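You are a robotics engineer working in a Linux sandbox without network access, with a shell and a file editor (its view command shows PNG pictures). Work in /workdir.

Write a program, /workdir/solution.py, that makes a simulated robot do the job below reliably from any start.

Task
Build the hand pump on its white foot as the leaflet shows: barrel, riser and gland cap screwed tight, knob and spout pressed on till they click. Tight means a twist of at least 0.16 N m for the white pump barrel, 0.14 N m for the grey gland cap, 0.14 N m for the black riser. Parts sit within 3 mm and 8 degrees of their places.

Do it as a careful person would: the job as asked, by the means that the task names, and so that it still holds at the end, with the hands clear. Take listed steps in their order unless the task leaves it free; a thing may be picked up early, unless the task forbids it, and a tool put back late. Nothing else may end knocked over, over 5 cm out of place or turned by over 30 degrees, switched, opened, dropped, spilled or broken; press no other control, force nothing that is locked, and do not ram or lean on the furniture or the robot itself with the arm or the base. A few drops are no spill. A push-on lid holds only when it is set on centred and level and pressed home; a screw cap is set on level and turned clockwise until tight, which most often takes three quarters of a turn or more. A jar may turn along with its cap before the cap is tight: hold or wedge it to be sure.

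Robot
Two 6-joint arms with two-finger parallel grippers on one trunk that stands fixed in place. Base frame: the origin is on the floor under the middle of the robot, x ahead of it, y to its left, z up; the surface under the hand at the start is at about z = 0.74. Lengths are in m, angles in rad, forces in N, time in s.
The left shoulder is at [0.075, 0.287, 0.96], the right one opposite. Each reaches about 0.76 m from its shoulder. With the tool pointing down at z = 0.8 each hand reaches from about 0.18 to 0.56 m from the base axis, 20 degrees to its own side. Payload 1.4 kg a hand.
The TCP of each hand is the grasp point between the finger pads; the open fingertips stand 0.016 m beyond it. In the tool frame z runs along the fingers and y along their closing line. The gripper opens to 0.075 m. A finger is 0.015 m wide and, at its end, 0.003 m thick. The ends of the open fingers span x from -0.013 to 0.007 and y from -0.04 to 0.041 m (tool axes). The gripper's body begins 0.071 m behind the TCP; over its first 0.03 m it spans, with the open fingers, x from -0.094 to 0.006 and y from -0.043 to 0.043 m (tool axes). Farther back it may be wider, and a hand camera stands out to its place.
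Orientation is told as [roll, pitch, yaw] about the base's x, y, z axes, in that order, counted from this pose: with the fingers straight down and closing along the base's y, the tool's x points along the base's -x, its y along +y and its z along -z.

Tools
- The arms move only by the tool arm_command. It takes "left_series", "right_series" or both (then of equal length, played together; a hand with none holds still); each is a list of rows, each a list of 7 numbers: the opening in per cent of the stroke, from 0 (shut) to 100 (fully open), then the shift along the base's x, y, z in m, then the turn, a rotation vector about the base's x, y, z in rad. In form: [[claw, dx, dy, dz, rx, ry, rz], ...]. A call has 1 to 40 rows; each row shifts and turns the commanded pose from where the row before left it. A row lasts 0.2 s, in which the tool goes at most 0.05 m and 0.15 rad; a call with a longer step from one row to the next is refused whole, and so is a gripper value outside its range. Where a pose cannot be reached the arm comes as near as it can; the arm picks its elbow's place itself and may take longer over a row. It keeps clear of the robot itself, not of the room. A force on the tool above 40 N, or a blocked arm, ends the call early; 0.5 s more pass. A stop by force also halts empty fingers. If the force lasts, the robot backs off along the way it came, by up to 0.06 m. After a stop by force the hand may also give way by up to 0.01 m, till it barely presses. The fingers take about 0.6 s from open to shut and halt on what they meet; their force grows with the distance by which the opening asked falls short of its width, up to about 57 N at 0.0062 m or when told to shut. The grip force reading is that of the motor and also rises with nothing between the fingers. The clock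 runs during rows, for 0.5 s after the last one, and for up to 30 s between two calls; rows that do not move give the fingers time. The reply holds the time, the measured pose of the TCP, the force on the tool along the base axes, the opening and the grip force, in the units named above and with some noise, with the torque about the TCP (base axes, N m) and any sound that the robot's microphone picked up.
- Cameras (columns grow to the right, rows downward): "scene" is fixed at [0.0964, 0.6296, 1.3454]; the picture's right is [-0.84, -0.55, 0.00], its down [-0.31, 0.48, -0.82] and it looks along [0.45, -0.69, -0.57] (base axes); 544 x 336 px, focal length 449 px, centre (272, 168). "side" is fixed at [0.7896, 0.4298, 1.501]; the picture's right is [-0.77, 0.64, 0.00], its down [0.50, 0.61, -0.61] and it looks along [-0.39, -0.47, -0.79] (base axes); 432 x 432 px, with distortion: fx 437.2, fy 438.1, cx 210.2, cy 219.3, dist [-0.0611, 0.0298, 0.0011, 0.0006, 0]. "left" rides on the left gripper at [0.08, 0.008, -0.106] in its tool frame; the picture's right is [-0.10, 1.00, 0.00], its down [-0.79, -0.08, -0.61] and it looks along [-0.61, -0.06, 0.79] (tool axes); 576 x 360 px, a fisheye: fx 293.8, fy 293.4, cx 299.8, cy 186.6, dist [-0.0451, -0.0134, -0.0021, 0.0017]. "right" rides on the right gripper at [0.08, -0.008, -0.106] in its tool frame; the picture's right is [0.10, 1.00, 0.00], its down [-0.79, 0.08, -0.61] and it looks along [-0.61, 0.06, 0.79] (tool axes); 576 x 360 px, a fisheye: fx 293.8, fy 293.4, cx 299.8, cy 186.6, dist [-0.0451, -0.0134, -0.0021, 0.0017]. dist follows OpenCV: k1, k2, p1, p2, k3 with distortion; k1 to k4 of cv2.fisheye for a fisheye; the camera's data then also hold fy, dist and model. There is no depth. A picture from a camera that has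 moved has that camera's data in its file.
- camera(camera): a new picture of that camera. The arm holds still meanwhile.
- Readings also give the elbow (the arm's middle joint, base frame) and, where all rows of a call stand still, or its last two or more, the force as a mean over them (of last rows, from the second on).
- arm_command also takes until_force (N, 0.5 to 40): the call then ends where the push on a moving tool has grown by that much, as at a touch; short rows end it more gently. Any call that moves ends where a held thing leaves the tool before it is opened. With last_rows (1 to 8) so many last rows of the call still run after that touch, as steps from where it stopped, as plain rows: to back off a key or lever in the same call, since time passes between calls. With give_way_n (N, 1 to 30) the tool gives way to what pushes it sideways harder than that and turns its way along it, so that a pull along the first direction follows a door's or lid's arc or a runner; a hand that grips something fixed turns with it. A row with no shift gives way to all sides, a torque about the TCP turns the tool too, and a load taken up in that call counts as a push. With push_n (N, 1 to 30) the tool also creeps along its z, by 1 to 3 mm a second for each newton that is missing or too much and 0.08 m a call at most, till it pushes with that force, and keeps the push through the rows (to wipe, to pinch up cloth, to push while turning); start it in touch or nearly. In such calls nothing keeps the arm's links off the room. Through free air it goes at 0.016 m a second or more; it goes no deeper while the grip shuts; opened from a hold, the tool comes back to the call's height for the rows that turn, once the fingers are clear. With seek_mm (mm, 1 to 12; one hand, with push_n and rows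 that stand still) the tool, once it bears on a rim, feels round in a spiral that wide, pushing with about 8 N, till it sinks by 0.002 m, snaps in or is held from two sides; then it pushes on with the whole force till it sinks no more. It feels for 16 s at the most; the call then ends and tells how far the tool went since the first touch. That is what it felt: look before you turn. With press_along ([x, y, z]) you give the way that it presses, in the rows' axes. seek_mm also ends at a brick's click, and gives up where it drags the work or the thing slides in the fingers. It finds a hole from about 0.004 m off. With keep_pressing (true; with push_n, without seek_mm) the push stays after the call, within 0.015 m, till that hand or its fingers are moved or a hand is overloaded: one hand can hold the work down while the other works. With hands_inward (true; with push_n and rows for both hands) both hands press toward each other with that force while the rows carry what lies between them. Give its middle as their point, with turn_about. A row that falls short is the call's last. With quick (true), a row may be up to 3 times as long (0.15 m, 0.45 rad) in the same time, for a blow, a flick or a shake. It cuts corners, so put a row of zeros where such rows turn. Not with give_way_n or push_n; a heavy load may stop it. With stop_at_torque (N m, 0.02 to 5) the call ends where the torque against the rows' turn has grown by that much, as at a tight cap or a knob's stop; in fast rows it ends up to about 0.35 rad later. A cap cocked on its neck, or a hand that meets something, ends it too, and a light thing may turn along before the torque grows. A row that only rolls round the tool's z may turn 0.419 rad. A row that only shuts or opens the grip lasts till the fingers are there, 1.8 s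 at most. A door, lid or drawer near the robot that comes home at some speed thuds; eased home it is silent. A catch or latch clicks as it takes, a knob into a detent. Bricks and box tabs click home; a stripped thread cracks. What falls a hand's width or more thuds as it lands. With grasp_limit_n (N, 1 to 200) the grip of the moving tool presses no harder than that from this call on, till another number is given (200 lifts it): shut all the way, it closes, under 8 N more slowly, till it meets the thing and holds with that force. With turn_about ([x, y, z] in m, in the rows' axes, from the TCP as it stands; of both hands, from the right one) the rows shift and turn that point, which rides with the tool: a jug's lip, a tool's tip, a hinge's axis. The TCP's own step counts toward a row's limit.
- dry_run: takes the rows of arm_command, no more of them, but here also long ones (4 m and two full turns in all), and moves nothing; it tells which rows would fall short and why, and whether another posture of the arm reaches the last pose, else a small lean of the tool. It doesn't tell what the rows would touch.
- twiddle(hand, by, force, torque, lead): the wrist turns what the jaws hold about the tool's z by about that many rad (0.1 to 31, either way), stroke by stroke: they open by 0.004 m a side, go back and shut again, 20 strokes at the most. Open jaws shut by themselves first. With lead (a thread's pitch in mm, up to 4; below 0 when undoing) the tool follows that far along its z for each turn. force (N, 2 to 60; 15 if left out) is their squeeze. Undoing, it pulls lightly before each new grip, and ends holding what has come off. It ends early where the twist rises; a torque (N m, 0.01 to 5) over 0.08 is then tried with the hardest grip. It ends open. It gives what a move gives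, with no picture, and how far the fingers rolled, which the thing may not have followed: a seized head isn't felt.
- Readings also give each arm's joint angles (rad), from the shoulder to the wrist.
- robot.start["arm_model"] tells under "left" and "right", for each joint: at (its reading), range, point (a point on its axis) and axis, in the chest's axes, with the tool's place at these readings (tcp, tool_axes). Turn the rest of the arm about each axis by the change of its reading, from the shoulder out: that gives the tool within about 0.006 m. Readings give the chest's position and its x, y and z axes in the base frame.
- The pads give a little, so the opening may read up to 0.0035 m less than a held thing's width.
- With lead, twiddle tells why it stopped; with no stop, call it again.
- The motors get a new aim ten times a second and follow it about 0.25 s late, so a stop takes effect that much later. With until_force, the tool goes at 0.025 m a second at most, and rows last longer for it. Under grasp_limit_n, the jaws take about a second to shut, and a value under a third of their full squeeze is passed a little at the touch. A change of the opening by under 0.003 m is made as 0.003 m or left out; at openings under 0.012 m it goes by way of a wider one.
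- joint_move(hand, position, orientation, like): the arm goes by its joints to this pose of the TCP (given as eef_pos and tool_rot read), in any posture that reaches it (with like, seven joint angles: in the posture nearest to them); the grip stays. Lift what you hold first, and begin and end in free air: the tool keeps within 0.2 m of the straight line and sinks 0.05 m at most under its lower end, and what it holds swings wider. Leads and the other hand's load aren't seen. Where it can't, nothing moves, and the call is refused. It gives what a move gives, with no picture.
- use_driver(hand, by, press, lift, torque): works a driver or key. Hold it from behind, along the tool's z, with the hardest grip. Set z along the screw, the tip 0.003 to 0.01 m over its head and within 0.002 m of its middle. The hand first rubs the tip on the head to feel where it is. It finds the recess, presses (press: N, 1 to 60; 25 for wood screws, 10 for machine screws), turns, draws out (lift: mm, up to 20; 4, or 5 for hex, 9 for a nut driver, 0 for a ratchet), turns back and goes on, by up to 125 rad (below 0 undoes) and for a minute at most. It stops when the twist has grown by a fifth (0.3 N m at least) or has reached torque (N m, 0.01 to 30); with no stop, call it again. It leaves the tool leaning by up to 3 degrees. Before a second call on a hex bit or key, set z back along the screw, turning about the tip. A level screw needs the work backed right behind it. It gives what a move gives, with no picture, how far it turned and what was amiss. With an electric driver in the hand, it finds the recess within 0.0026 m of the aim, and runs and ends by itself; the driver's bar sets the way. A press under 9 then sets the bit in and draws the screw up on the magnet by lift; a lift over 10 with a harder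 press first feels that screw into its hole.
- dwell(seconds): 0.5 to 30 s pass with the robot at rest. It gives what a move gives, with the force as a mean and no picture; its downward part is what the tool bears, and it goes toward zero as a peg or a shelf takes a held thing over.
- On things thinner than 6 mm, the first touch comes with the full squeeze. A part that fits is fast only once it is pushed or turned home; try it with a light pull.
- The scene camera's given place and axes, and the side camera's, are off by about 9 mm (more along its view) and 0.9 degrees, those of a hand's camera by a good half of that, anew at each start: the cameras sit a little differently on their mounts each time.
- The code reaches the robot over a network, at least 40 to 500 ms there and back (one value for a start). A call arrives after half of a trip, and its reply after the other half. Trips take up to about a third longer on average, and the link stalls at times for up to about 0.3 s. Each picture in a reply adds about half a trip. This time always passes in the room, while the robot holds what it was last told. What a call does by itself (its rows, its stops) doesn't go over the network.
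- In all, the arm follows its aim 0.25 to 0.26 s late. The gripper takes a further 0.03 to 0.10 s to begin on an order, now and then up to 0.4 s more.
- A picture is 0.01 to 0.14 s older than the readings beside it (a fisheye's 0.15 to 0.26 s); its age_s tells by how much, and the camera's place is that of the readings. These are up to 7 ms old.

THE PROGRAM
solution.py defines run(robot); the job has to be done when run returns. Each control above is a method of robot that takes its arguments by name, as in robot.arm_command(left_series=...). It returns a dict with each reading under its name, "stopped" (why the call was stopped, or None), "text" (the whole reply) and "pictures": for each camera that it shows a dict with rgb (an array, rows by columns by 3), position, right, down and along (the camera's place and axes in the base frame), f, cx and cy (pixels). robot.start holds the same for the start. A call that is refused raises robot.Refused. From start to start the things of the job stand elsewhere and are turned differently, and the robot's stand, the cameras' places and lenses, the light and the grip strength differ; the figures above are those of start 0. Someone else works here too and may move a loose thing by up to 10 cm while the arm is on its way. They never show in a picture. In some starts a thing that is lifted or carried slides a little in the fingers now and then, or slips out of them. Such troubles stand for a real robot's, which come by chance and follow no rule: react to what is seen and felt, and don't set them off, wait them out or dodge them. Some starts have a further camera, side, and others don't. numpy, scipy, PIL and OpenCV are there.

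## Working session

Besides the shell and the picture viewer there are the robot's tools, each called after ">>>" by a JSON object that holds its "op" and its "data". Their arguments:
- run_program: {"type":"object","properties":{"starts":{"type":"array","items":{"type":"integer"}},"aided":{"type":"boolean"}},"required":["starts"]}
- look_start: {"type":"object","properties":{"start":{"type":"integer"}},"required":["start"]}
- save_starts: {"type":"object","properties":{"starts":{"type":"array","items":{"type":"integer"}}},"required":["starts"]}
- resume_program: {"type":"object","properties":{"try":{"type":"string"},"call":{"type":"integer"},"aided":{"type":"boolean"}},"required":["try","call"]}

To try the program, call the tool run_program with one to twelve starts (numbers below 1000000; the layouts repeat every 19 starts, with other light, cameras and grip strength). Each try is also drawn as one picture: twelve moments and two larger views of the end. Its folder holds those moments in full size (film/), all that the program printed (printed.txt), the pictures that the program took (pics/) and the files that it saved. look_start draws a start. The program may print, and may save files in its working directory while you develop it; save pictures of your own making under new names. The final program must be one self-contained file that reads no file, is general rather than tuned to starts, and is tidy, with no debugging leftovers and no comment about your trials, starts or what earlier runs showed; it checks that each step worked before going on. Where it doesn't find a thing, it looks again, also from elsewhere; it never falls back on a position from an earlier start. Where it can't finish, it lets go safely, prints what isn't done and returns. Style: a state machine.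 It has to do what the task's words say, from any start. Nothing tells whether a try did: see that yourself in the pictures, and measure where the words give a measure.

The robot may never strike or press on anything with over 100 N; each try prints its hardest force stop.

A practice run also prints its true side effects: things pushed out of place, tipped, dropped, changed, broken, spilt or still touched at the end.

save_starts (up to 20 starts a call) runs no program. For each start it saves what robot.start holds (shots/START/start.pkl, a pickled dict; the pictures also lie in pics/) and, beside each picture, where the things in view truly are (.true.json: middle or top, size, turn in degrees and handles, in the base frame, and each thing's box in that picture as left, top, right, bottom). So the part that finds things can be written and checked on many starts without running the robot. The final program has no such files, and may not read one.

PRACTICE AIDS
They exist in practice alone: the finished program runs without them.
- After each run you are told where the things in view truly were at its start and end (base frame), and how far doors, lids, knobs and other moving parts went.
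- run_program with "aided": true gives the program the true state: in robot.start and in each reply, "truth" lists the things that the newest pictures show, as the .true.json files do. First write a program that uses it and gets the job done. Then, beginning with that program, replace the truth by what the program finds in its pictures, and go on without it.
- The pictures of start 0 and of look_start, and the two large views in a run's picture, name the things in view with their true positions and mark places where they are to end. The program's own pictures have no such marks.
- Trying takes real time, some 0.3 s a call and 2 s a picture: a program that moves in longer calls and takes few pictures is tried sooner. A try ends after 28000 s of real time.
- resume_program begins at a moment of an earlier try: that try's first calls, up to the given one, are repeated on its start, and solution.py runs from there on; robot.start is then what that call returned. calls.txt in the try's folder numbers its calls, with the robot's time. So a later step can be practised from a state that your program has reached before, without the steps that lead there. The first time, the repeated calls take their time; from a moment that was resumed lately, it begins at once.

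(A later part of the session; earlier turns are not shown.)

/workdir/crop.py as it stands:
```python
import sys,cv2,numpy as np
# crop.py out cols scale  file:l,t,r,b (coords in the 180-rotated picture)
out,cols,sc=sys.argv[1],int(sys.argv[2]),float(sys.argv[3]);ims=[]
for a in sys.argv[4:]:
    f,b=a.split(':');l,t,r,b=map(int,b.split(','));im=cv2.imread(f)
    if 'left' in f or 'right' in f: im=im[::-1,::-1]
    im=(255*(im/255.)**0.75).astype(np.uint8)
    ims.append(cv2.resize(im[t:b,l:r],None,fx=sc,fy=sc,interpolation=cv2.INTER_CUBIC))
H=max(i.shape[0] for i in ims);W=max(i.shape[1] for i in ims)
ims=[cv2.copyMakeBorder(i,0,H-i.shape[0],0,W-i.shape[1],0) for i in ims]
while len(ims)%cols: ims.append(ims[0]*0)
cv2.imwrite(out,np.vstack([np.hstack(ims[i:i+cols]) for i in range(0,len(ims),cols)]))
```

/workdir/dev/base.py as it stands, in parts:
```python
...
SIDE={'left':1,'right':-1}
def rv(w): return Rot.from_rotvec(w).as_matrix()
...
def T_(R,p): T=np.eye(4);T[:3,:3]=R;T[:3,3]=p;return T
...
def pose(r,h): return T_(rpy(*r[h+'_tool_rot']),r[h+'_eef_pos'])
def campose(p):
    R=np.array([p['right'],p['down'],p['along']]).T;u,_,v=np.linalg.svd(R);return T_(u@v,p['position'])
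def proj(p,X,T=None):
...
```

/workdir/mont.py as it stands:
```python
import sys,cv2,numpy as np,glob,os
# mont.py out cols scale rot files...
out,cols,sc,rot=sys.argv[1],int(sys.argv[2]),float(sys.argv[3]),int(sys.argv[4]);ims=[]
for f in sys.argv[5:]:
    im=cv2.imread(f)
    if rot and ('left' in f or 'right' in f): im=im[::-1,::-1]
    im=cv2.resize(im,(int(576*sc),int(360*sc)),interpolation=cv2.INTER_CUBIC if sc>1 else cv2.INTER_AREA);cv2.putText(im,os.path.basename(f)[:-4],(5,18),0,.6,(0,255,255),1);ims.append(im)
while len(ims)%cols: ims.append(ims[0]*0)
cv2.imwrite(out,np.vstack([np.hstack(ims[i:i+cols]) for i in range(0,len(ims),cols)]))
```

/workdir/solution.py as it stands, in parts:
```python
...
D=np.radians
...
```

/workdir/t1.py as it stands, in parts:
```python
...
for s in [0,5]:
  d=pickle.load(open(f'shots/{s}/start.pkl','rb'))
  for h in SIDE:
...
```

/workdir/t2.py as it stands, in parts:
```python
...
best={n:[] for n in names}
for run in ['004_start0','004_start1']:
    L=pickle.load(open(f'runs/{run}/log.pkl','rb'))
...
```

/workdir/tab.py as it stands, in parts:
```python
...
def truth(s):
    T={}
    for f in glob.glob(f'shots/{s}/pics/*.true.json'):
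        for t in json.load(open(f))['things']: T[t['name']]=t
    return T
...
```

View /workdir/v/a.png

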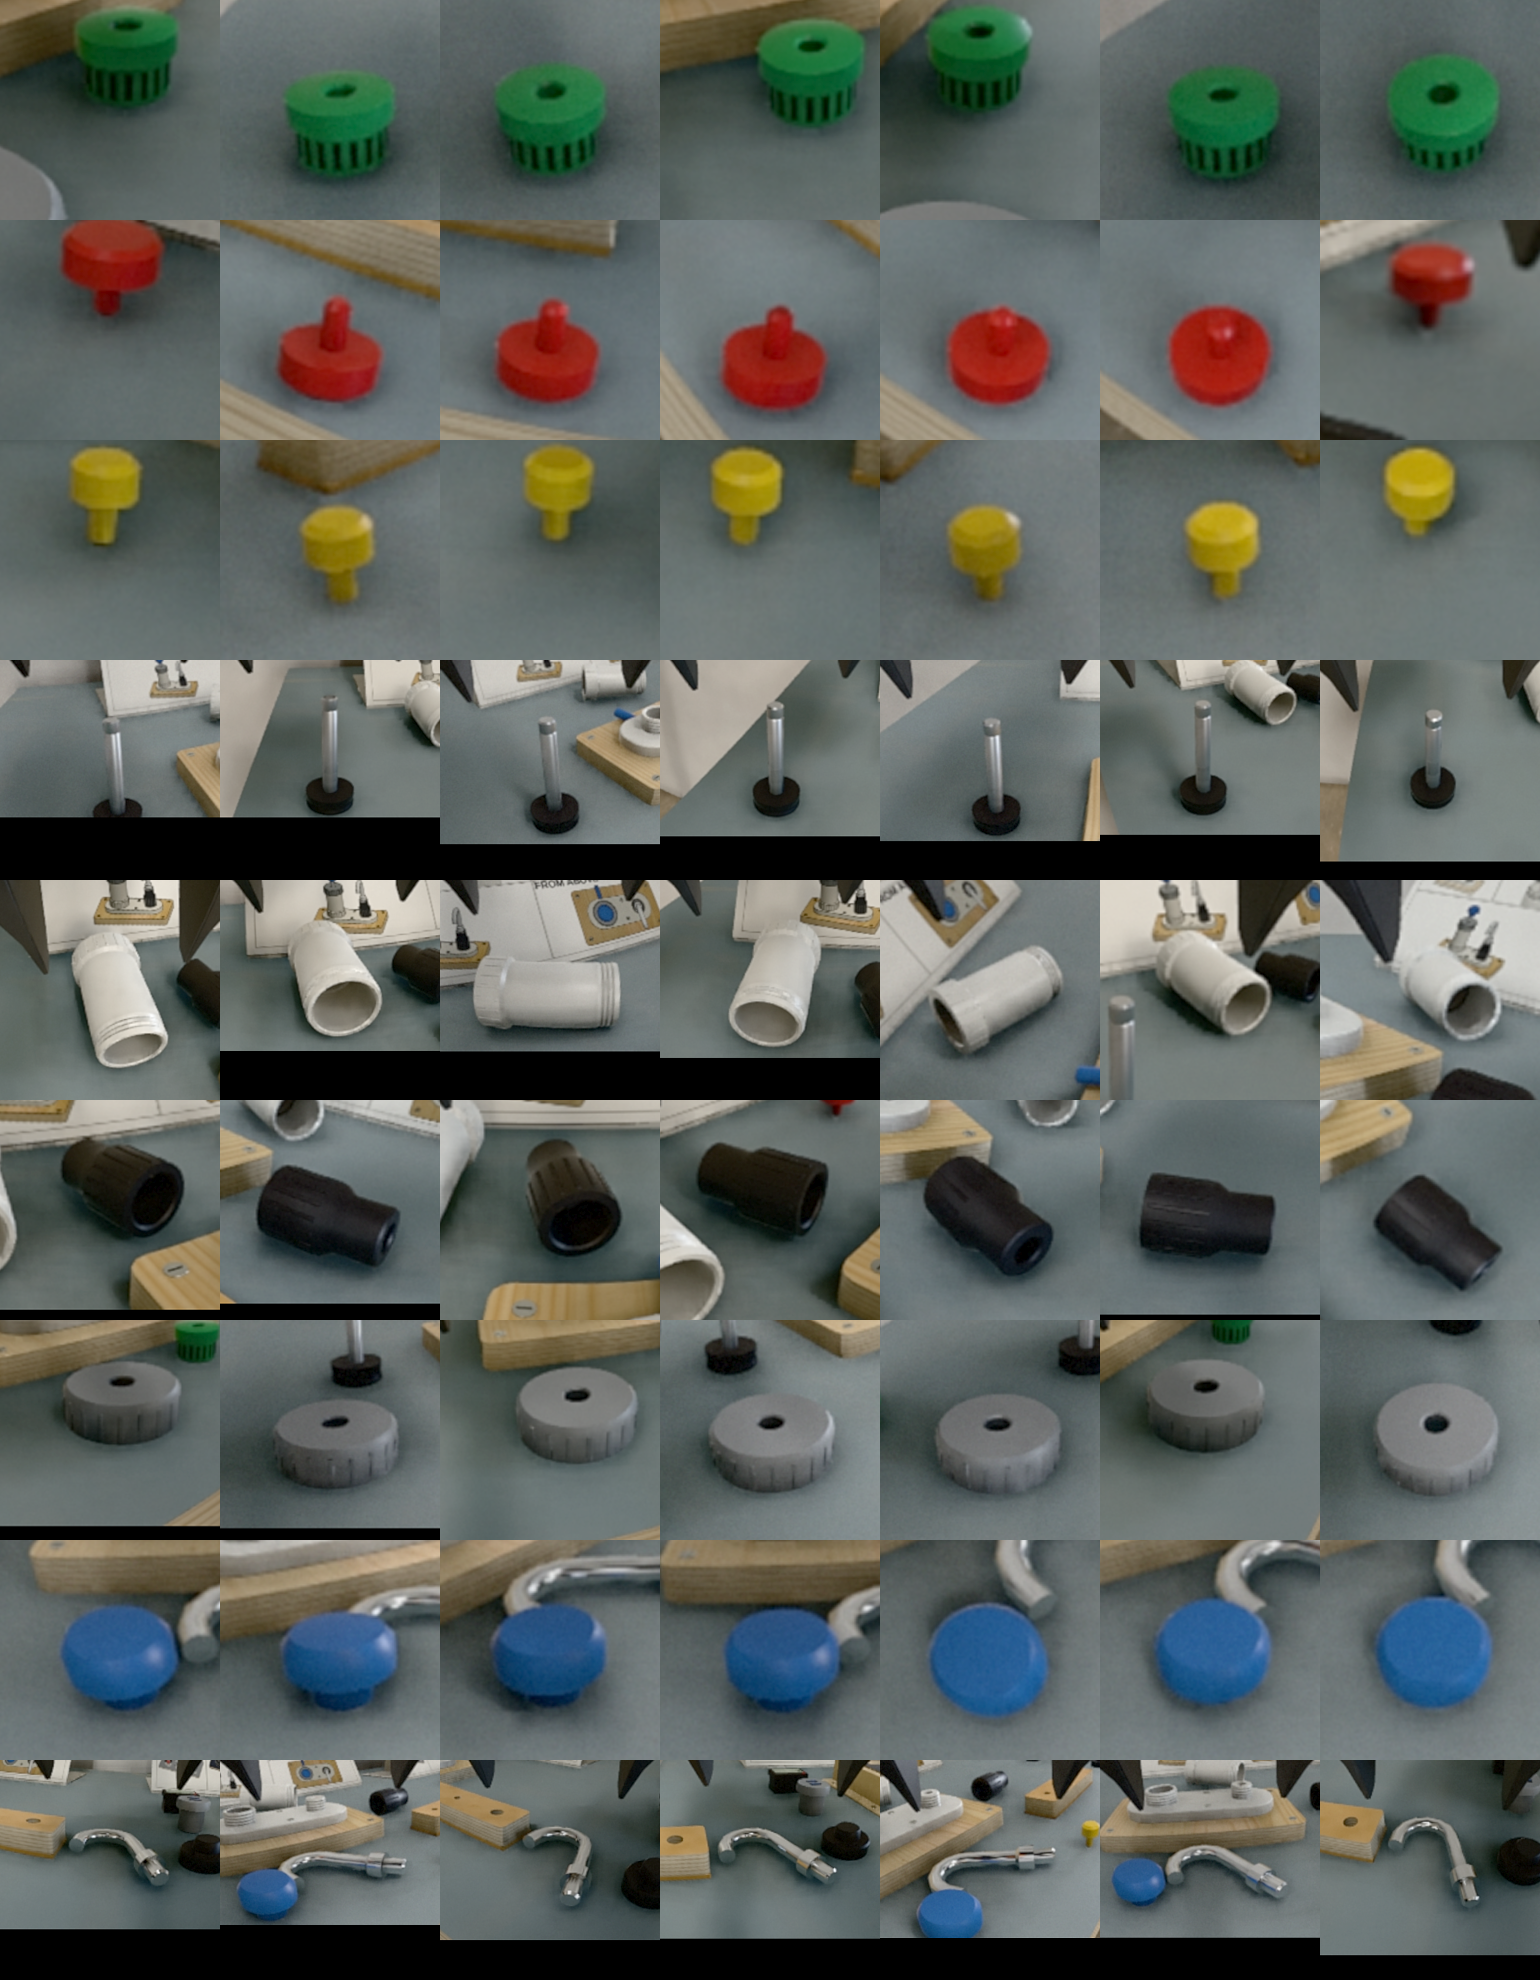

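```bash
cd /workdir; cat > t3.py <<'E'
import sys;sys.path.insert(0,'dev')
from base import *
L=pickle.load(open(f'runs/004_start1/log.pkl','rb'))
G={}
for e in L:
    if e[0]=='pic' and e[1]=='left':
        G.setdefault(round(e[3]['left_gripper_width'],2),[]).append((e[3]['left_gripper_width'],e[2]['rgb']))
o=[]
for k in sorted(G)[::-1]:
    print(k,len(G[k]),[g[0] for g in G[k]][:6])
    m=np.mean([g[1] for g in G[k]],0)[::-1,::-1,::-1]
    m=(255*np.clip(m/170,0,1)**.7).astype(np.uint8)[:230,70:490]
    m=cv2.resize(m,None,fx=3,fy=3,interpolation=cv2.INTER_CUBIC)
    for x in range(80,490,20): cv2.putText(m,str(x),((x-70)*3-10,680),0,.4,(0,0,255));cv2.line(m,((x-70)*3+1,660),((x-70)*3+1,668),(0,0,255))
    for y in range(20,230,20): cv2.putText(m,str(y),(12,y*3+5),0,.4,(0,0,255));cv2.line(m,(0,y*3+1),(10,y*3+1),(0,0,255))
    o.append(m)
cv2.imwrite('v/a.png',np.vstack([o[0],o[-1]]))
E
python3 t3.py; P=runs/003_start0/pics; python3 crop.py v/b.png 4 3 $P/035_right.png:180,0,340,240 $P/038_right.png:160,0,320,240 $P/041_right.png:130,0,290,240 $P/044_right.png:180,0,340,240
```

```text
0.07 44 [0.075, 0.075, 0.075, 0.075, 0.075, 0.075]
0.04 4 [0.037, 0.0379, 0.0379, 0.0375]
0.0 4 [0.0, 0.0, 0.0, 0.0]
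```

View /workdir/v/a.png

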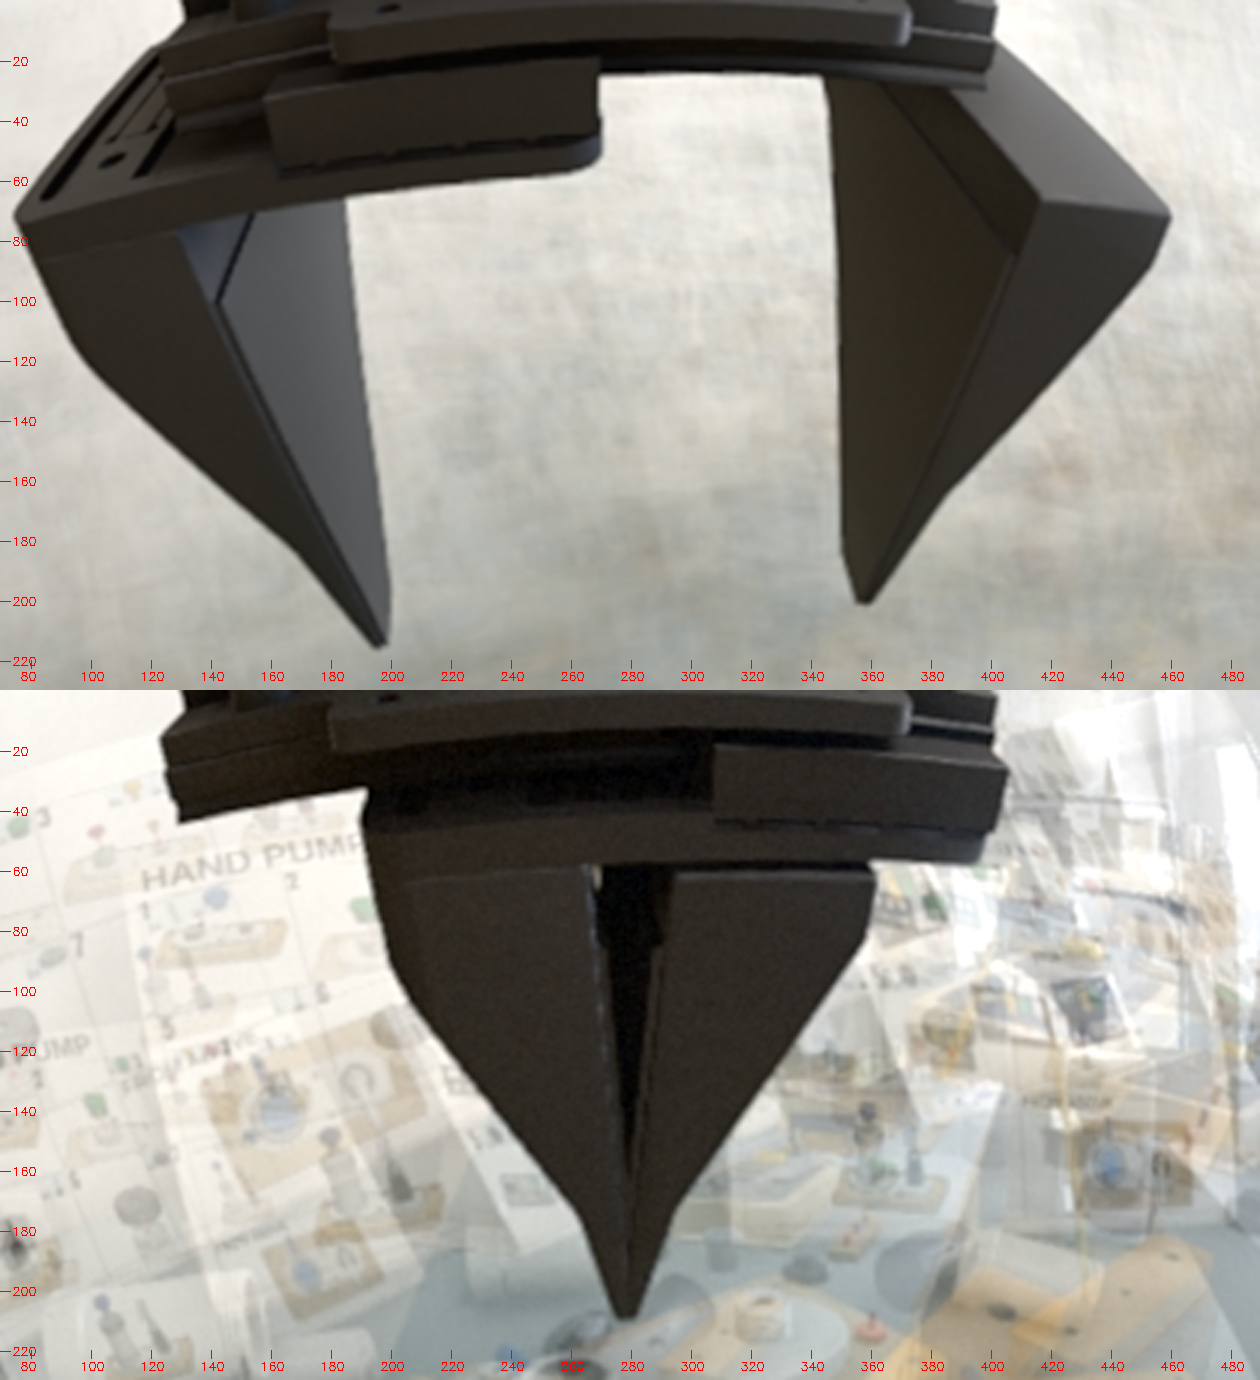

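View /workdir/v/b.png

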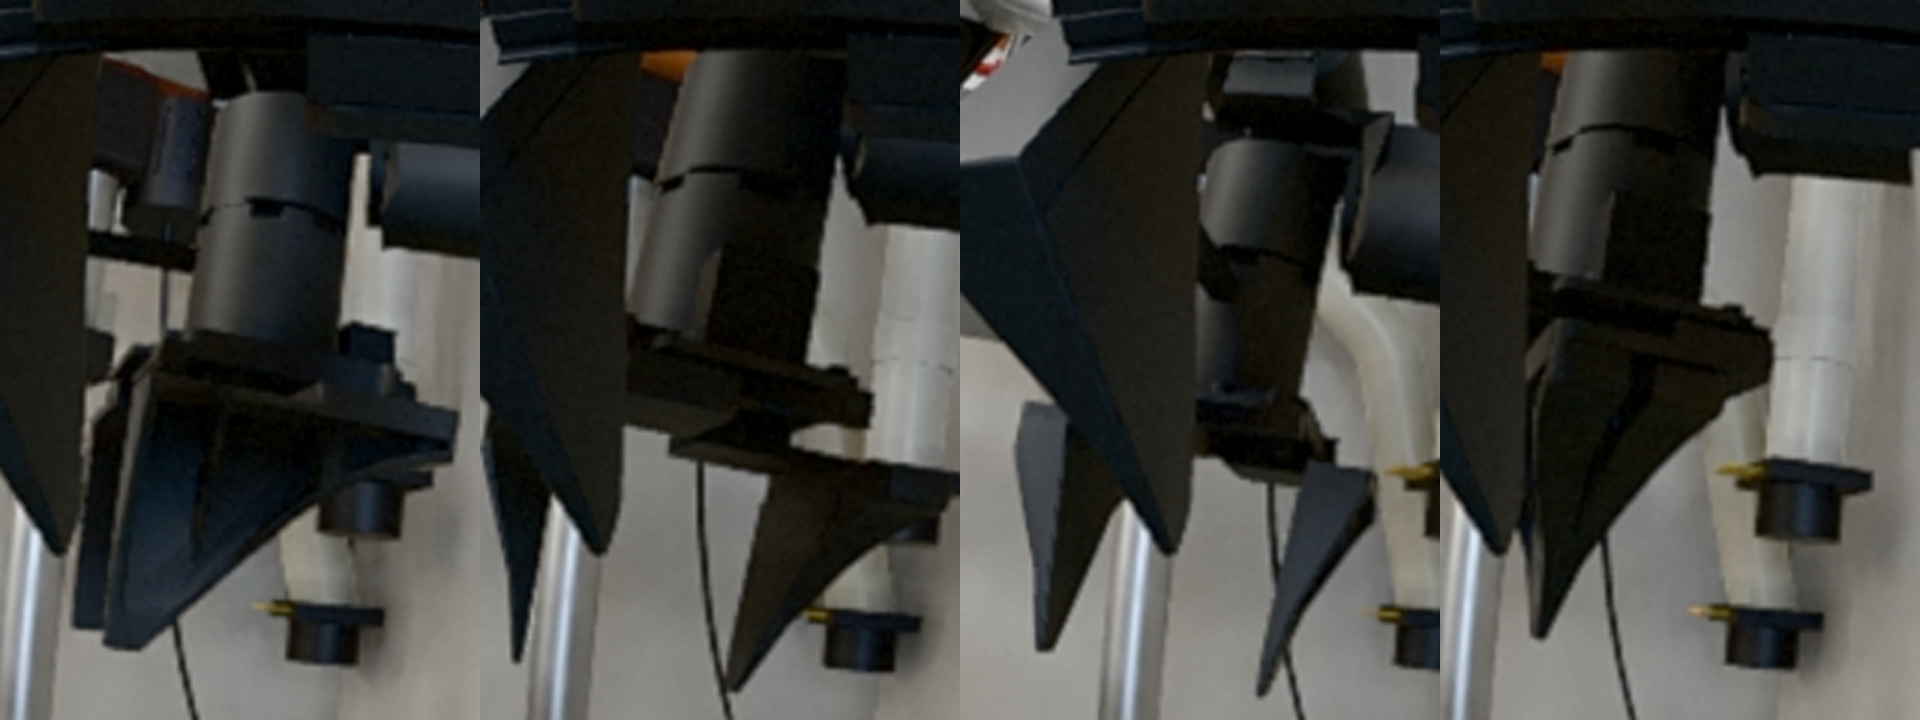

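```bash
cd /workdir
cat > dev/vis0.py <<'E'
from base import *
def twist(x,c=None):
    R=rv(x[3:6]);return T_(R,x[:3] if c is None else x[:3]+c-R@c)
def app(T,P): return P@T[:3,:3].T+T[:3,3]
I4=np.eye(4)
class View:
    def __init__(s,p,hand=None,width=.075):
        s.p=p;s.hand=hand;s.width=width;s.T=campose(p);s.rgb=p['rgb']
        im=s.rgb.astype(np.float32);im*=110/np.percentile(im[:150].mean(2),60)
        g=im.mean(2,keepdims=True);im=cv2.GaussianBlur(g+1.5*(im-g),(0,0),.6)
        s.gx=cv2.Sobel(im,-1,1,0,scale=1/8);s.gy=cv2.Sobel(im,-1,0,1,scale=1/8)
        s.free=np.ones(im.shape[:2],np.uint8)
        if hand:
            yy,xx=np.mgrid[:360,:576];s.free[np.hypot(xx-p['cx'],yy-p['cy'])>285]=0
        s.free[:3]=0;s.free[-3:]=0;s.free[:,:3]=0;s.free[:,-3:]=0
    def px(s,X): return proj(s.p,X,I4)
    def ok(s,uv):
        u=np.clip(np.rint(uv[:,0]).astype(int),0,s.free.shape[1]-1);v=np.clip(np.rint(uv[:,1]).astype(int),0,s.free.shape[0]-1)
        return s.free[v,u]>0
def remap(im,uv,k=cv2.INTER_LINEAR): return cv2.remap(im,uv[...,0].astype(np.float32),uv[...,1].astype(np.float32),k,borderMode=cv2.BORDER_REPLICATE)
def peaks(v,uv,n,R):
    ss=np.arange(-R-.5,R+.6,.5);G=uv[:,None]+ss[None,:,None]*n[:,None]
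    gx,gy=remap(v.gx,G,cv2.INTER_CUBIC),remap(v.gy,G,cv2.INTER_CUBIC)
    gn=np.linalg.norm(gx*n[:,None,None,0]+gy*n[:,None,None,1],axis=2);gt=np.linalg.norm(gx*n[:,None,None,1]-gy*n[:,None,None,0],axis=2)
    a,b,c=gn[:,:-2],gn[:,1:-1],gn[:,2:];pk=(b>a)&(b>=c)
    off=ss[1:-1]+.25*(a-c)/np.minimum(a-2*b+c,-1e-6)*pk
    e=np.maximum(b-1.5*gt[:,1:-1],0)*pk
    return off,e*e/(e*e+36)*(.3+.7*(b/(gn.max(1,keepdims=True)+1e-6)))
def measure(v,P,Dt,T,R):
    X=app(T,P);uv=v.px(X);t=v.px(X+1e-4*Dt@T[:3,:3].T)-uv;t/=np.linalg.norm(t,axis=1,keepdims=True)+1e-12
    n=np.stack([t[:,1],-t[:,0]],1);off,st=peaks(v,uv,n,R);return uv,n,off,st
def assign(off,st,d,sig):
    r=off-d[:,None];w=st*np.exp(-.5*(r/sig)**2);W=w.sum(1)
    return (w*r).sum(1)/(W+1e-9),W/(W+.15)
def grad(v,X,n):
    uv=v.px(X);return uv,np.stack([((v.px(X+1e-5*e)-uv)*n).sum(1)*1e5 for e in np.eye(3)],1)
def fitpose(v,edges,T,sig=(.01,.1),radii=(6,4,2,2)):
    T0=T;x=np.zeros(6);Pi=np.diag(np.repeat(1/np.array(sig)**2,3))
    for R in radii:
        P,Dt=edges(v,T)
        if len(P)<10: return T,0,None
        uv0,n,off,st=measure(v,P,Dt,T,R)
        for it in range(3):
            X=app(T,P);uv,g=grad(v,X,n);d,w=assign(off,st,((uv-uv0)*n).sum(1),R/2.5)
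            J=np.hstack([g,np.cross(X,g)]);H=J.T@(J*w[:,None])/(R/2)**2
            dx=np.linalg.solve(H+Pi,J.T@(w*d)/(R/2)**2-Pi@x);x+=dx;T=twist(dx)@T
    return T,w.mean(),H
def shift_search(v,edges,T,R=45):
    P,Dt=edges(v,T);X=app(T,P)[::2];Dc=(Dt@T[:3,:3].T)[::2]
    uv=v.px(X);t=v.px(X+1e-4*Dc)-uv;k=np.rint(np.arctan2(t[:,1],t[:,0])/np.pi*8).astype(int)%8
    if not hasattr(v,'ori'):
        o=[]
        for a in np.arange(8)*np.pi/8:
            e=np.maximum(np.linalg.norm(v.gx*np.sin(a)-v.gy*np.cos(a),axis=2)-1.5*np.linalg.norm(v.gx*np.cos(a)+v.gy*np.sin(a),axis=2),0)
            e=(e/(e+8)).astype(np.float32);o.append(cv2.GaussianBlur(e,(0,0),1.5)*v.free)
        v.ori=np.array(o)
    best=[]
    a=np.arange(-R,R+1,2.5)/294;W=np.array([[i,j,z] for i in a for j in a for z in(-.05,-.025,0,.025,.05)])
    Xs=np.einsum('kij,nj->kni',rv(W),X);u=np.rint(v.px(Xs)).astype(int)
    sc=v.ori[k[None],np.clip(u[...,1],0,v.free.shape[0]-1),np.clip(u[...,0],0,v.free.shape[1]-1)].mean(1)
    return T_(rv(W[sc.argmax()]),[0,0,0])@T,sc.max()
def draw(v,items,s=2):
    im=cv2.resize((255*(v.rgb[...,::-1]/255.)**.8).astype(np.uint8),None,fx=s,fy=s,interpolation=cv2.INTER_CUBIC)
    for uv,c in items:
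        for u in (uv+.5)*s-.5: cv2.circle(im,(int(u[0]*16),int(u[1]*16)),14,c,-1,cv2.LINE_AA,4)
    return im[::-1,::-1].copy() if v.hand else im
def views(run):
    L=pickle.load(open(f'/workdir/runs/{run}/log.pkl','rb'));out=[];cmd={}
    for e in L:
        if e[0]!='pic': cmd[e[0]]=e[1];continue
        h=e[1] if e[1] in SIDE else None
        v=View(e[2],h,e[3][h+'_gripper_width'] if h else 0);v.r=e[3];v.truth=e[4];v.cmd=cmd.get(h);out.append(v)
    return out
E
cat > t4.py <<'E'
import sys;sys.path.insert(0,'dev')
from vis0 import *
from scipy.optimize import least_squares
# finger: front inner base, front inner pad end, tip inner, tip back, back-edge top, tip outer, kink1, kink2, base outer  (x, y beyond half width, z)
V0=np.array([[.007,.004,-.058],[.007,.003,-.05],[.007,0,.016],[-.004,0,.016],[-.055,.003,-.05],[.007,.002,.016],[.007,.006,-.008],[.007,.023,-.045],[.007,.023,-.058]])
E_=[(2,1),(3,4),(5,6),(6,7),(2,3),(2,5)]
def finger(V,w,h,step=.002):
    P=[];D=[]
    for sg in(1,-1):
        U=V*[1,sg,1]+[0,sg*w/2,0]
        for k,(a,b) in enumerate(E_):
            if k in (0,1,4,5) and w<.03: continue
            if k==0: continue
            n=[0,22,9,16,4,1][k];t=(np.arange(n)+.5)/n
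            if k==1: t=t*.75
            if k==3: t=t*.9
            P.append(U[a]+t[:,None]*(U[b]-U[a]));D.append(np.tile((U[b]-U[a])/np.linalg.norm(U[b]-U[a]),(n,1)))
    return np.vstack(P),np.vstack(D)
def nominal(h):
    s=SIDE[h];z=np.array([-.6094,-.0600*s,.7905]);x=np.array([-.0995*s,.995,0]);x-=z*(x@z)/(z@z);x/=np.linalg.norm(x);z/=np.linalg.norm(z)
    return T_(np.array([x,np.cross(z,x),z]).T,[.0796,.008*s,-.106])
if __name__=='__main__':
  obs={'A':{2:(197.3,215.7),5:(194.3,215),3:(200,201.7),6:(167.3,181.7),7:(99.3,121.7),8:(75,71.7),1:(142.7,100.7)},
       'B':{2:(357,201),5:(360,201),3:(350.7,183.3),6:(385,165.7),7:(454,89),8:(460.3,71),1:(409,84.3),0:(417.3,65.7)},
       'a':{2:(279,209),6:(263.3,173.3),7:(200.7,91.7)},'b':{2:(279,209),6:(295,172.7),7:(359.3,81),8:(361.7,60),0:(295,60.7)}}
  p=pickle.load(open('shots/1/start.pkl','rb'))['pictures']['left']
  def res(x):
    T=nominal('left')@twist(x[:6]);V=V0+x[6:].reshape(-1,3);r=[x[:3]/.005,x[3:6]/.005,x[6:]/.01,(V[2]-V0[2])*1e4,(V[[1,0,5,6,7,8],0]-.007)/.002]
    for k,o in obs.items():
        sg=1 if k in'Aa' else -1;w=.075 if k in'AB' else 0
        for i,uv in o.items(): r.append(proj(p,V[i]*[1,sg,1]+[0,sg*w/2,0],T)-(np.array([575,359])-uv+.33))
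    return np.concatenate(r)
  s=least_squares(res,np.zeros(6+V0.size));print(s.x[:6]);print(V0+s.x[6:].reshape(-1,3));print(res(s.x)[42:].round(1))
E
python3 t4.py
```

```text
[ 0.0018 -0.0006  0.0085 -0.001  -0.0091 -0.0028]
[[ 0.008   0.003  -0.0597]
 [ 0.006   0.004  -0.0504]
 [ 0.007   0.      0.016 ]
 [-0.002  -0.0007  0.0161]
 [-0.055   0.003  -0.05  ]
 [ 0.0071  0.0015  0.0157]
 [ 0.0071  0.0062 -0.0109]
 [ 0.0058  0.0233 -0.0492]
 [ 0.0079  0.0217 -0.0621]]
[ -0.1   0.7   0.1   0.    0.3   3.1  -0.9   0.    6.7  10.5  -5.2 -11.   -0.1   1.3   0.1  -0.5   0.1  -0.   -0.3  -3.2  -0.2   0.6   3.1  -2.3  -2.2   5.7
  -0.3  -1.5   0.1   0.2   0.3  -0.1  -0.5  -1.1  -0.8  -2.7   0.2  -0.1  -1.    0.7   1.2  -5.8  -1.3   6.   -0.1  -0.2]
```

```bash
cd /workdir; cat > t5.py <<'E'
import sys;sys.path.insert(0,'dev')
from vis0 import *
from t4 import nominal
# per finger: tip back, back top, tip outer, kink1, kink2, tip inner
V0=np.array([[-.004,0,.016],[-.055,.003,-.05],[.007,.002,.016],[.007,.006,-.010],[.007,.023,-.047],[.007,0,.016]])
def finger(VV,w):
    P=[];D=[]
    for sg,V in zip((1,-1),VV):
        U=V*[1,sg,1]+[0,sg*w/2,0]
        for a,b,n,t0,t1 in [(0,1,20,.04,.6),(2,3,10,.08,.9),(3,4,16,.08,.9),(5,0,4,.25,.85),(5,2,1,0,1)]:
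            if w<.03 and a in(0,5) and b!=2: continue
            t=t0+(t1-t0)*(np.arange(n)+.5)/n
            P.append(U[a]+t[:,None]*(U[b]-U[a]));D.append(np.tile((U[b]-U[a])/np.linalg.norm(U[b]-U[a]),(n,1)))
    return np.vstack(P),np.vstack(D)
groups=[]
for run in ['004_start0','004_start1','004_start4','004_start8']:
    vs=views(run)
    for h in SIDE:
        g=[]
        for lo,hi in[(.07,.08),(.03,.04),(-1,.001)]: g+=[v for v in vs if v.hand==h and lo<v.width<hi][:4]
        groups.append((h,g))
for s in range(19):
    d=pickle.load(open(f'shots/{s}/start.pkl','rb'))
    if s not in(0,1,4,8):
      for h in SIDE: groups.append((h,[View(d['pictures'][h],h,d[h+'_gripper_width'])]))
VV=np.array([V0,V0]);Ts=[]
for h,g in groups:
    best=None
    for dz in(-.008,0,.008):
        T=T_(np.eye(3),[0,0,dz])@inv(nominal(h));f=lambda v,T:finger(VV,v.width)
        T,q,_=fitpose(g[0],f,T,(.006,.01),(20,14,8,5,3))
        if best is None or q>best[0]: best=(q,T)
    Ts.append(best[1])
nv=VV.size;sv=np.tile(np.array([[.004,.0005,.0003],[.01,.002,.002],[.0002,.001,.0002],[.0003,.004,.004],[.0005,.006,.002],[.0002,.0002,.0002]]).ravel(),2)
for R in(8,6,4,3,2,2,2,2):
    n=nv+6*len(groups);H=np.zeros((n,n));b=np.zeros(n);H[:nv,:nv]=np.diag(1/sv**2);b[:nv]=-(VV-V0).ravel()/sv**2;rs=[]
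    for k,(h,g) in enumerate(groups):
        T=Ts[k];ix=np.r_[0:nv,nv+6*k:nv+6*k+6];E=T@nominal(h);e=np.r_[E[:3,3],lg(E[:3,:3])];sp=np.repeat([.004,.006],3)
        H[ix[nv:],ix[nv:]]+=1/sp**2;b[ix[nv:]]-=e/sp**2
        for v in g:
            P,Dt=finger(VV,v.width);uv,nn,off,st=measure(v,P,Dt,T,R);d,w=assign(off,st,np.zeros(len(P)),R/2.5)
            X=app(T,P);_,gr=grad(v,X,nn);gt=gr@T[:3,:3]
            Jv=np.stack([((finger(VV+1e-5*np.eye(nv)[i].reshape(VV.shape),v.width)[0]-P)*gt).sum(1)*1e5 for i in range(nv)],1)
            J=np.hstack([Jv,gr,np.cross(X,gr)]);w=w/(R/3)**2
            H[np.ix_(ix,ix)]+=J.T@(J*w[:,None]);b[ix]+=J.T@(w*d);rs.append(d[w>.5/(R/3)**2])
    x=np.linalg.solve(H,b);VV+=x[:nv].reshape(VV.shape)
    for k in range(len(groups)): Ts[k]=twist(x[nv+6*k:nv+6*k+6])@Ts[k]
    print(R,np.concatenate(rs).std())
print(VV)
ee=[]
for (h,g),T in zip(groups,Ts):
    E=inv(nominal(h))@inv(T);ee.append(np.r_[E[:3,3]*1e3,np.degrees(lg(E[:3,:3]))])
ee=np.array(ee);print(ee[:8].round(1));print(ee.mean(0),ee.std(0))
pickle.dump((VV,Ts[:8]),open('dev/fing.pkl','wb'))
o=[]
for k,i in[(0,0),(1,4),(2,8),(3,0),(10,0),(21,0)]:
    v=groups[k][1][i];o.append(draw(v,[(v.px(app(Ts[k],finger(VV,v.width)[0])),(0,0,255))])[:480,140:1000])
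cv2.imwrite('v/a.png',np.vstack([np.hstack(o[i:i+2]) for i in(0,2,4)]))
E
python3 t5.py
```

```text
8 1.476037410992859
6 0.6635409422791686
4 0.4882360094081849
3 0.45458473736375576
2 0.4381640148903766
2 0.4331788475497256
2 0.43315800608341876
2 0.43302204621222834
[[[-0.0067 -0.0004  0.0164]
  [-0.0642  0.0025 -0.0497]
  [ 0.0072  0.0018  0.0155]
  [ 0.0078  0.0064 -0.0124]
  [ 0.0081  0.0205 -0.047 ]
  [ 0.0063 -0.0002  0.0162]]

 [[-0.0065 -0.0003  0.0165]
  [-0.0651  0.0028 -0.0496]
  [ 0.0072  0.0019  0.0155]
  [ 0.0078  0.0064 -0.0124]
  [ 0.0081  0.0205 -0.047 ]
  [ 0.0063 -0.0002  0.0161]]]
[[ 2.   0.3 -1.2  0.2  0.3 -0.5]
 [ 0.7 -6.3 -1.1  0.4 -0.1  0.2]
 [-0.3  0.9  7.4  0.3  0.4  0.1]
 [ 2.4 -0.7  7.7 -0.   0.   0.2]
 [ 1.8  1.3  5.8  0.3  0.7  0.4]
 [ 2.9  0.1 -8.3  0.7 -0.3  0.4]
 [ 0.8 -3.5 -0.6  0.4  0.3 -0.2]
 [ 2.6 -1.4 13.6  0.2  0.1  0.1]]
[-0.1391 -1.2025  2.3486  0.0786  0.0042 -0.0358] [3.1715 2.7233 5.0933 0.2428 0.2922 0.239 ]
```

View /workdir/v/a.png

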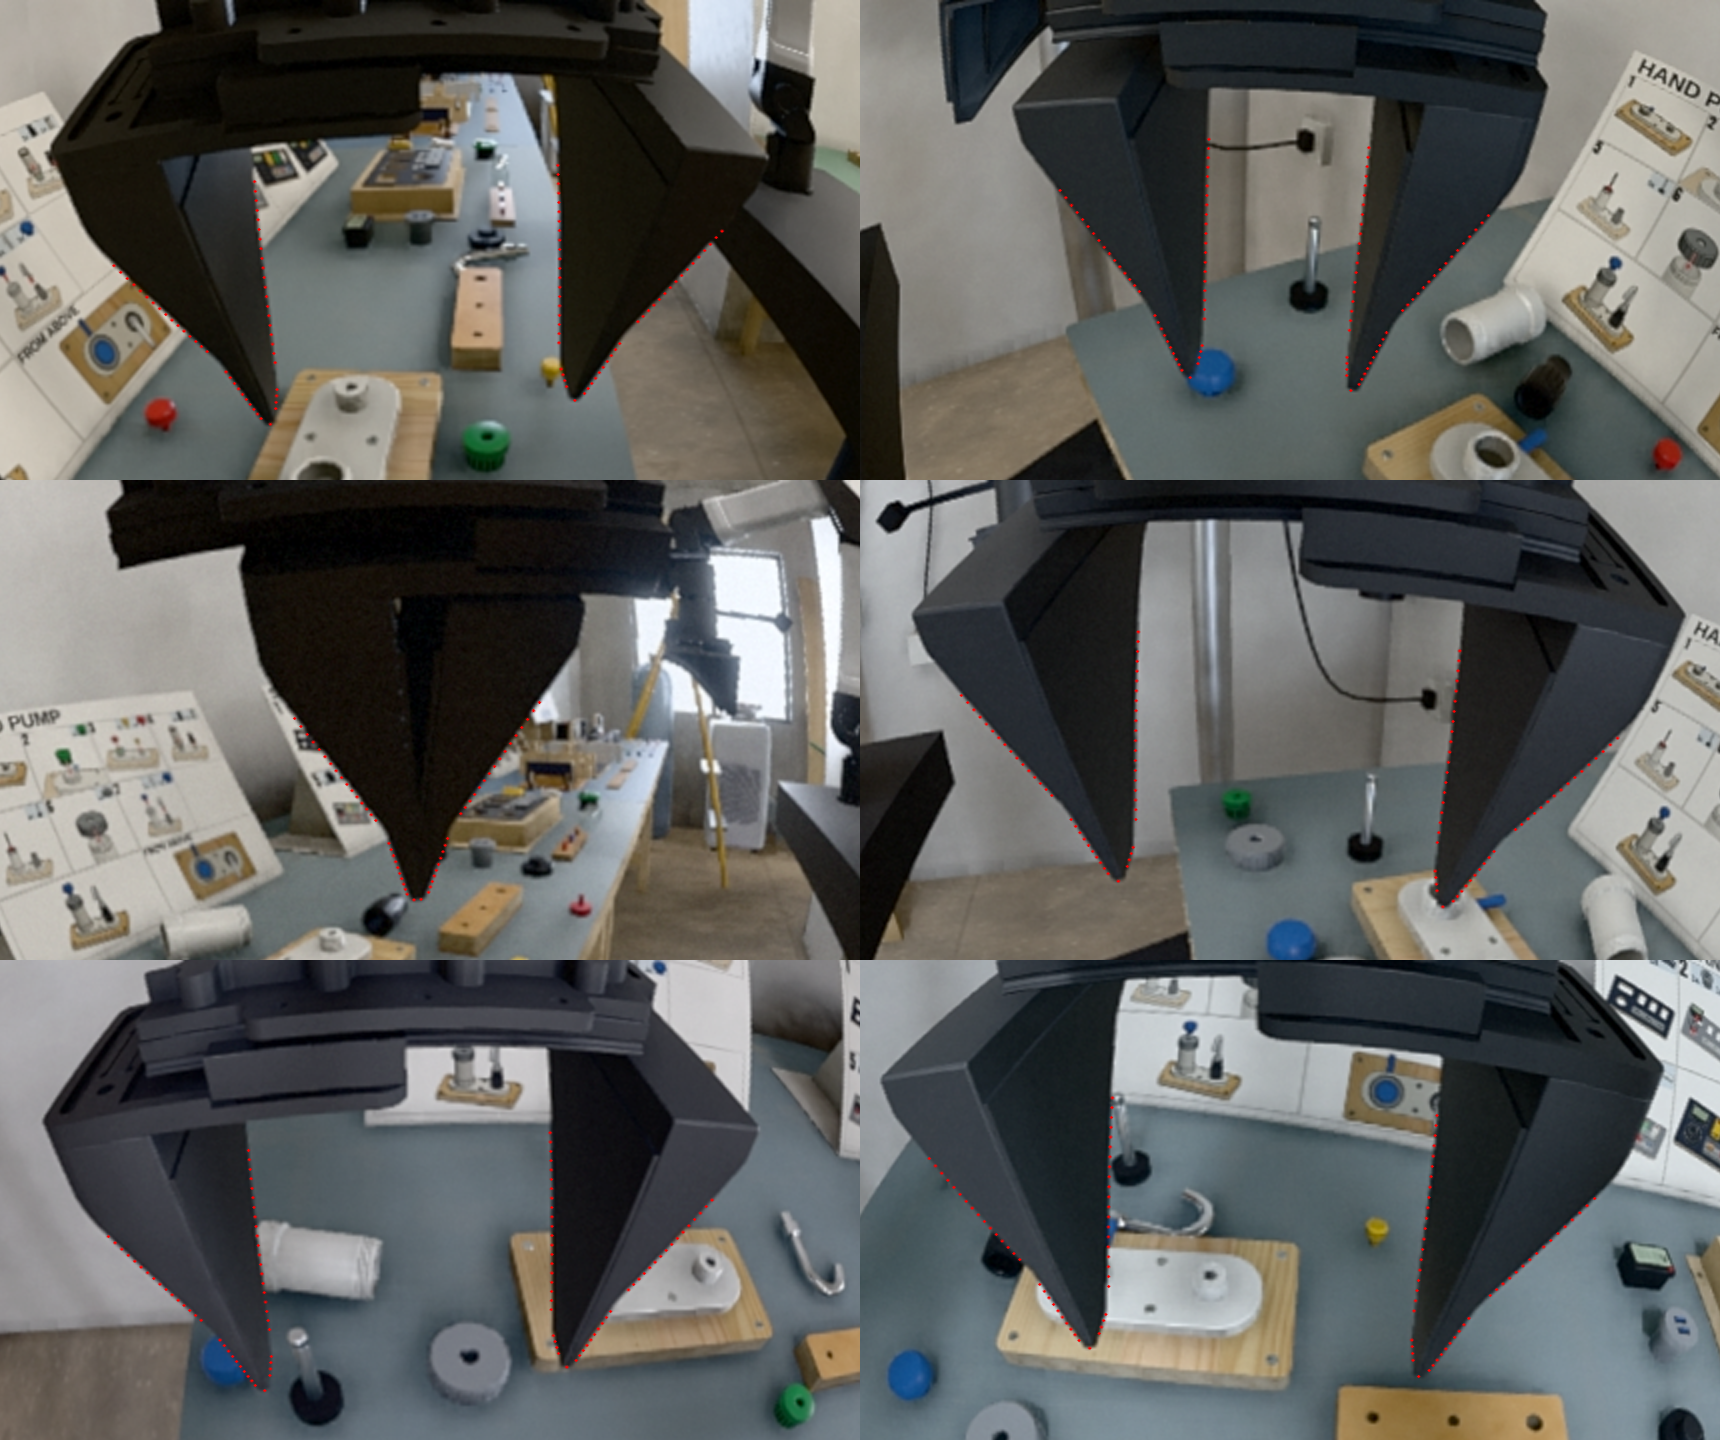

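```bash
cd /workdir; cat > dev/stat0.py <<'E'
from vis0 import *
sys_=__import__('sys');sys_.path.insert(0,'/workdir')
from t4 import nominal
NAMES='bx by br bh pr py0 py1 ph Y1 R1 r1 h1 Y2 R2 r2 h2 sx sy sr qx qy qr bev'.split()
G0=np.array([.055,.095,.006,.018,.032,.04,-.04,.027,.04,.018,.0135,.041,-.045,.011,.004,.041,.044,.083,.004,.02,-.005,.003,.001])
def ring(c,r,z,n,a0=0,a1=2*np.pi):
    a=a0+(a1-a0)*(np.arange(n)+.5)/n;u=np.stack([np.cos(a),np.sin(a),0*a],1)
    return u*r+[c[0],c[1],z],np.stack([-u[:,1],u[:,0],0*a],1)
def seg(a,b,n):
    a,b=np.array(a,float),np.array(b,float);t=(np.arange(n)+.5)/n
    return a+t[:,None]*(b-a),np.tile((b-a)/np.linalg.norm(b-a),(n,1))
def station(G):
    bx,by,br,bh,pr,py0,py1,ph,Y1,R1,r1,h1,Y2,R2,r2,h2,sx,sy,sr,qx,qy,qr,bev=G;o=[]
    for z in(0,bh):
        for s in(1,-1): o+=[seg([s*bx,-by+.008,z],[s*bx,by-.008,z],30),seg([-bx+.008,s*by,z],[bx-.008,s*by,z],18)]
    for z,r in((bh,pr),(ph,pr-bev)):
        o+=[seg([s*r,py1,z],[s*r,py0,z],14) for s in(1,-1)]+[ring([0,py0],r,z,18,0,np.pi),ring([0,py1],r,z,18,np.pi,2*np.pi)]
    o+=[ring([0,Y1],r1,h1,30),ring([0,Y2],r2,h2,12),ring([0,Y1],R1,h1,30),ring([0,Y2],R2,h2,20)]
    o+=[ring([a*sx,b*sy],sr,bh,10) for a in(1,-1) for b in(1,-1)]+[ring([a*qx,qy],qr,ph,8) for a in(1,-1)]
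    return np.vstack([a for a,b in o]),np.vstack([b for a,b in o])
def st_inside(G,X,m=.0004):
    bx,by,br,bh,pr,py0,py1,ph,Y1,R1,r1,h1,Y2,R2,r2,h2=G[:16];x,y,z=X[...,0],X[...,1],X[...,2]
    return (abs(x)<bx-m)&(abs(y)<by-m)&(z<bh-m)|(np.hypot(x,y-np.clip(y,py1,py0))<pr-m)&(z<ph-m)|(np.hypot(x,y-Y1)<R1-m)&(z<h1-m)|(np.hypot(x,y-Y2)<R2-m)&(z<h2-m)
SS=np.geomspace(.001,.12,30)
def st_vis(G,v,T,P):
    c=inv(T)[:3,3];d=c-P;d/=np.linalg.norm(d,axis=1,keepdims=True)
    return ~st_inside(G,P[:,None]+SS[None,:,None]*d[:,None]).any(1)&v.ok(v.px(app(T,P)))
FV=np.array([[-.0066,-.0003,.0164],[-.0646,.0026,-.0497],[.0072,.0018,.0155],[.0078,.0064,-.0124],[.0081,.0205,-.047],[.0063,-.0002,.0162],[.008,.022,-.062],[.008,.003,-.062],[-.0646,.0026,-.062]])
def mask_fingers(v,Tc,grow=3):
    m=np.zeros(v.free.shape,np.uint8)
    for sg in(1,-1):
        U=FV*[1,sg,1]+[0,sg*v.width/2,0]
        for loop in([0,1,8,7,5],[5,2,3,4,6,7]):
            P=np.vstack([seg(U[a],U[b],6)[0] for a,b in zip(loop,loop[1:]+loop[:1])]+[])
            P=np.vstack([U[a]+np.arange(6)[:,None]/6*(U[b]-U[a]) for a,b in zip(loop,loop[1:]+loop[:1])])
            cv2.fillPoly(m,[np.rint(v.px(app(Tc,P))).astype(np.int32)],1)
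    m[275:,90:510]=1
    v.free[cv2.dilate(m,np.ones((2*grow+1,2*grow+1),np.uint8))>0]=0
E
cat > t6.py <<'E'
import sys;sys.path.insert(0,'dev')
from stat0 import *
VV,Tc=pickle.load(open('dev/fing.pkl','rb'))
runs={'004_start0':(.49,.02,0),'004_start1':(.59,.12,0),'004_start4':(.59,-.03,0),'004_start8':(.47,-.16,-np.pi/4)}
A=[]
for k,(run,f) in enumerate(runs.items()):
    S=T_(Rz(f[2]),[f[0],f[1],.74]);vs=[v for v in views(run) if v.hand][:44]
    for v in vs:
        v.run=run;v.Tc=Tc[2*k+(v.hand=='right')];mask_fingers(v,v.Tc);v.tool=pose(v.r,v.hand);A.append(v);v.S=S
    for h in SIDE:
        E=np.array([(inv(v.tool)@v.T)[:3,3] for v in vs if v.hand==h]);print(run,h,E.mean(0),E.std(0))
G=G0.copy()
def edges(v,T):
    P,Dt=station(G);k=st_vis(G,v,T,P);return P[k],Dt[k]
for v in A:
    best=None
    T,sc=shift_search(v,edges,v.Tc@inv(v.tool)@v.S,45)
    v.Ts,v.q,_=fitpose(v,edges,T,radii=(10,8,6,4,3))
print(np.array([v.q for v in A]).round(2))
pickle.dump([(v.Ts,v.q) for v in A],open('dev/st1.pkl','wb'))
o=[draw(v,[(v.px(app(v.Ts,edges(v,v.Ts)[0])),(0,0,255))],2)[300:,150:1000] for v in sorted(A,key=lambda v:np.linalg.norm(v.Ts[:3,3]))[:16:2]]
cv2.imwrite('v/a.png',np.vstack([np.hstack(o[i:i+2]) for i in(0,2,4,6)]))
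E
time python3 t6.py
```

```text
004_start0 left [ 0.0796  0.0083 -0.1067] [0.0006 0.0006 0.0005]
004_start0 right [ 0.0787 -0.0078 -0.1051] [0.0005 0.0011 0.0006]
004_start1 left [ 0.0794  0.0072 -0.1064] [0.0006 0.0005 0.0005]
004_start1 right [ 0.0807 -0.0077 -0.106 ] [0.0003 0.0006 0.0002]
004_start4 left [ 0.0794  0.0081 -0.1064] [0.0007 0.0007 0.0006]
004_start4 right [ 0.0789 -0.0077 -0.1051] [0.0005 0.0011 0.0005]
004_start8 left [ 0.0796  0.0082 -0.1067] [0.0007 0.0004 0.0005]
004_start8 right [ 0.0792 -0.007  -0.105 ] [0.0007 0.0009 0.0005]
[0.65 0.69 0.71 0.72 0.69 0.66 0.7  0.66 0.66 0.68 0.67 0.71 0.71 0.71 0.67 0.71 0.68 0.71 0.68 0.71 0.66 0.72 0.72 0.69 0.75 0.73 0.73 0.71 0.73 0.74 0.71
 0.74 0.75 0.73 0.74 0.73 0.71 0.73 0.73 0.74 0.74 0.73 0.69 0.73 0.66 0.71 0.72 0.68 0.7  0.72 0.66 0.63 0.63 0.69 0.72 0.7  0.67 0.71 0.64 0.72 0.66 0.69
 0.72 0.72 0.74 0.71 0.75 0.75 0.76 0.72 0.72 0.73 0.73 0.71 0.76 0.71 0.72 0.73 0.73 0.73 0.74 0.73 0.73 0.74 0.7  0.72 0.73 0.72 0.71 0.72 0.6  0.72 0.7
 0.68 0.73 0.68 0.7  0.71 0.71 0.73 0.72 0.71 0.66 0.75 0.66 0.72 0.68 0.71 0.71 0.69 0.73 0.74 0.71 0.73 0.73 0.73 0.74 0.74 0.75 0.75 0.7  0.72 0.72 0.71
 0.72 0.73 0.72 0.7  0.73 0.74 0.74 0.72 0.69 0.71 0.69 0.7  0.72 0.66 0.72 0.74 0.71 0.67 0.71 0.7  0.71 0.7  0.72 0.72 0.71 0.71 0.7  0.7  0.73 0.71 0.74
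 0.7  0.73 0.74 0.71 0.7  0.66 0.73 0.72 0.72 0.72 0.69 0.72 0.72 0.71 0.72 0.68 0.7  0.7  0.69 0.72 0.72]
real	0m42.218s
user	0m37.728s
sys	0m4.619s
```

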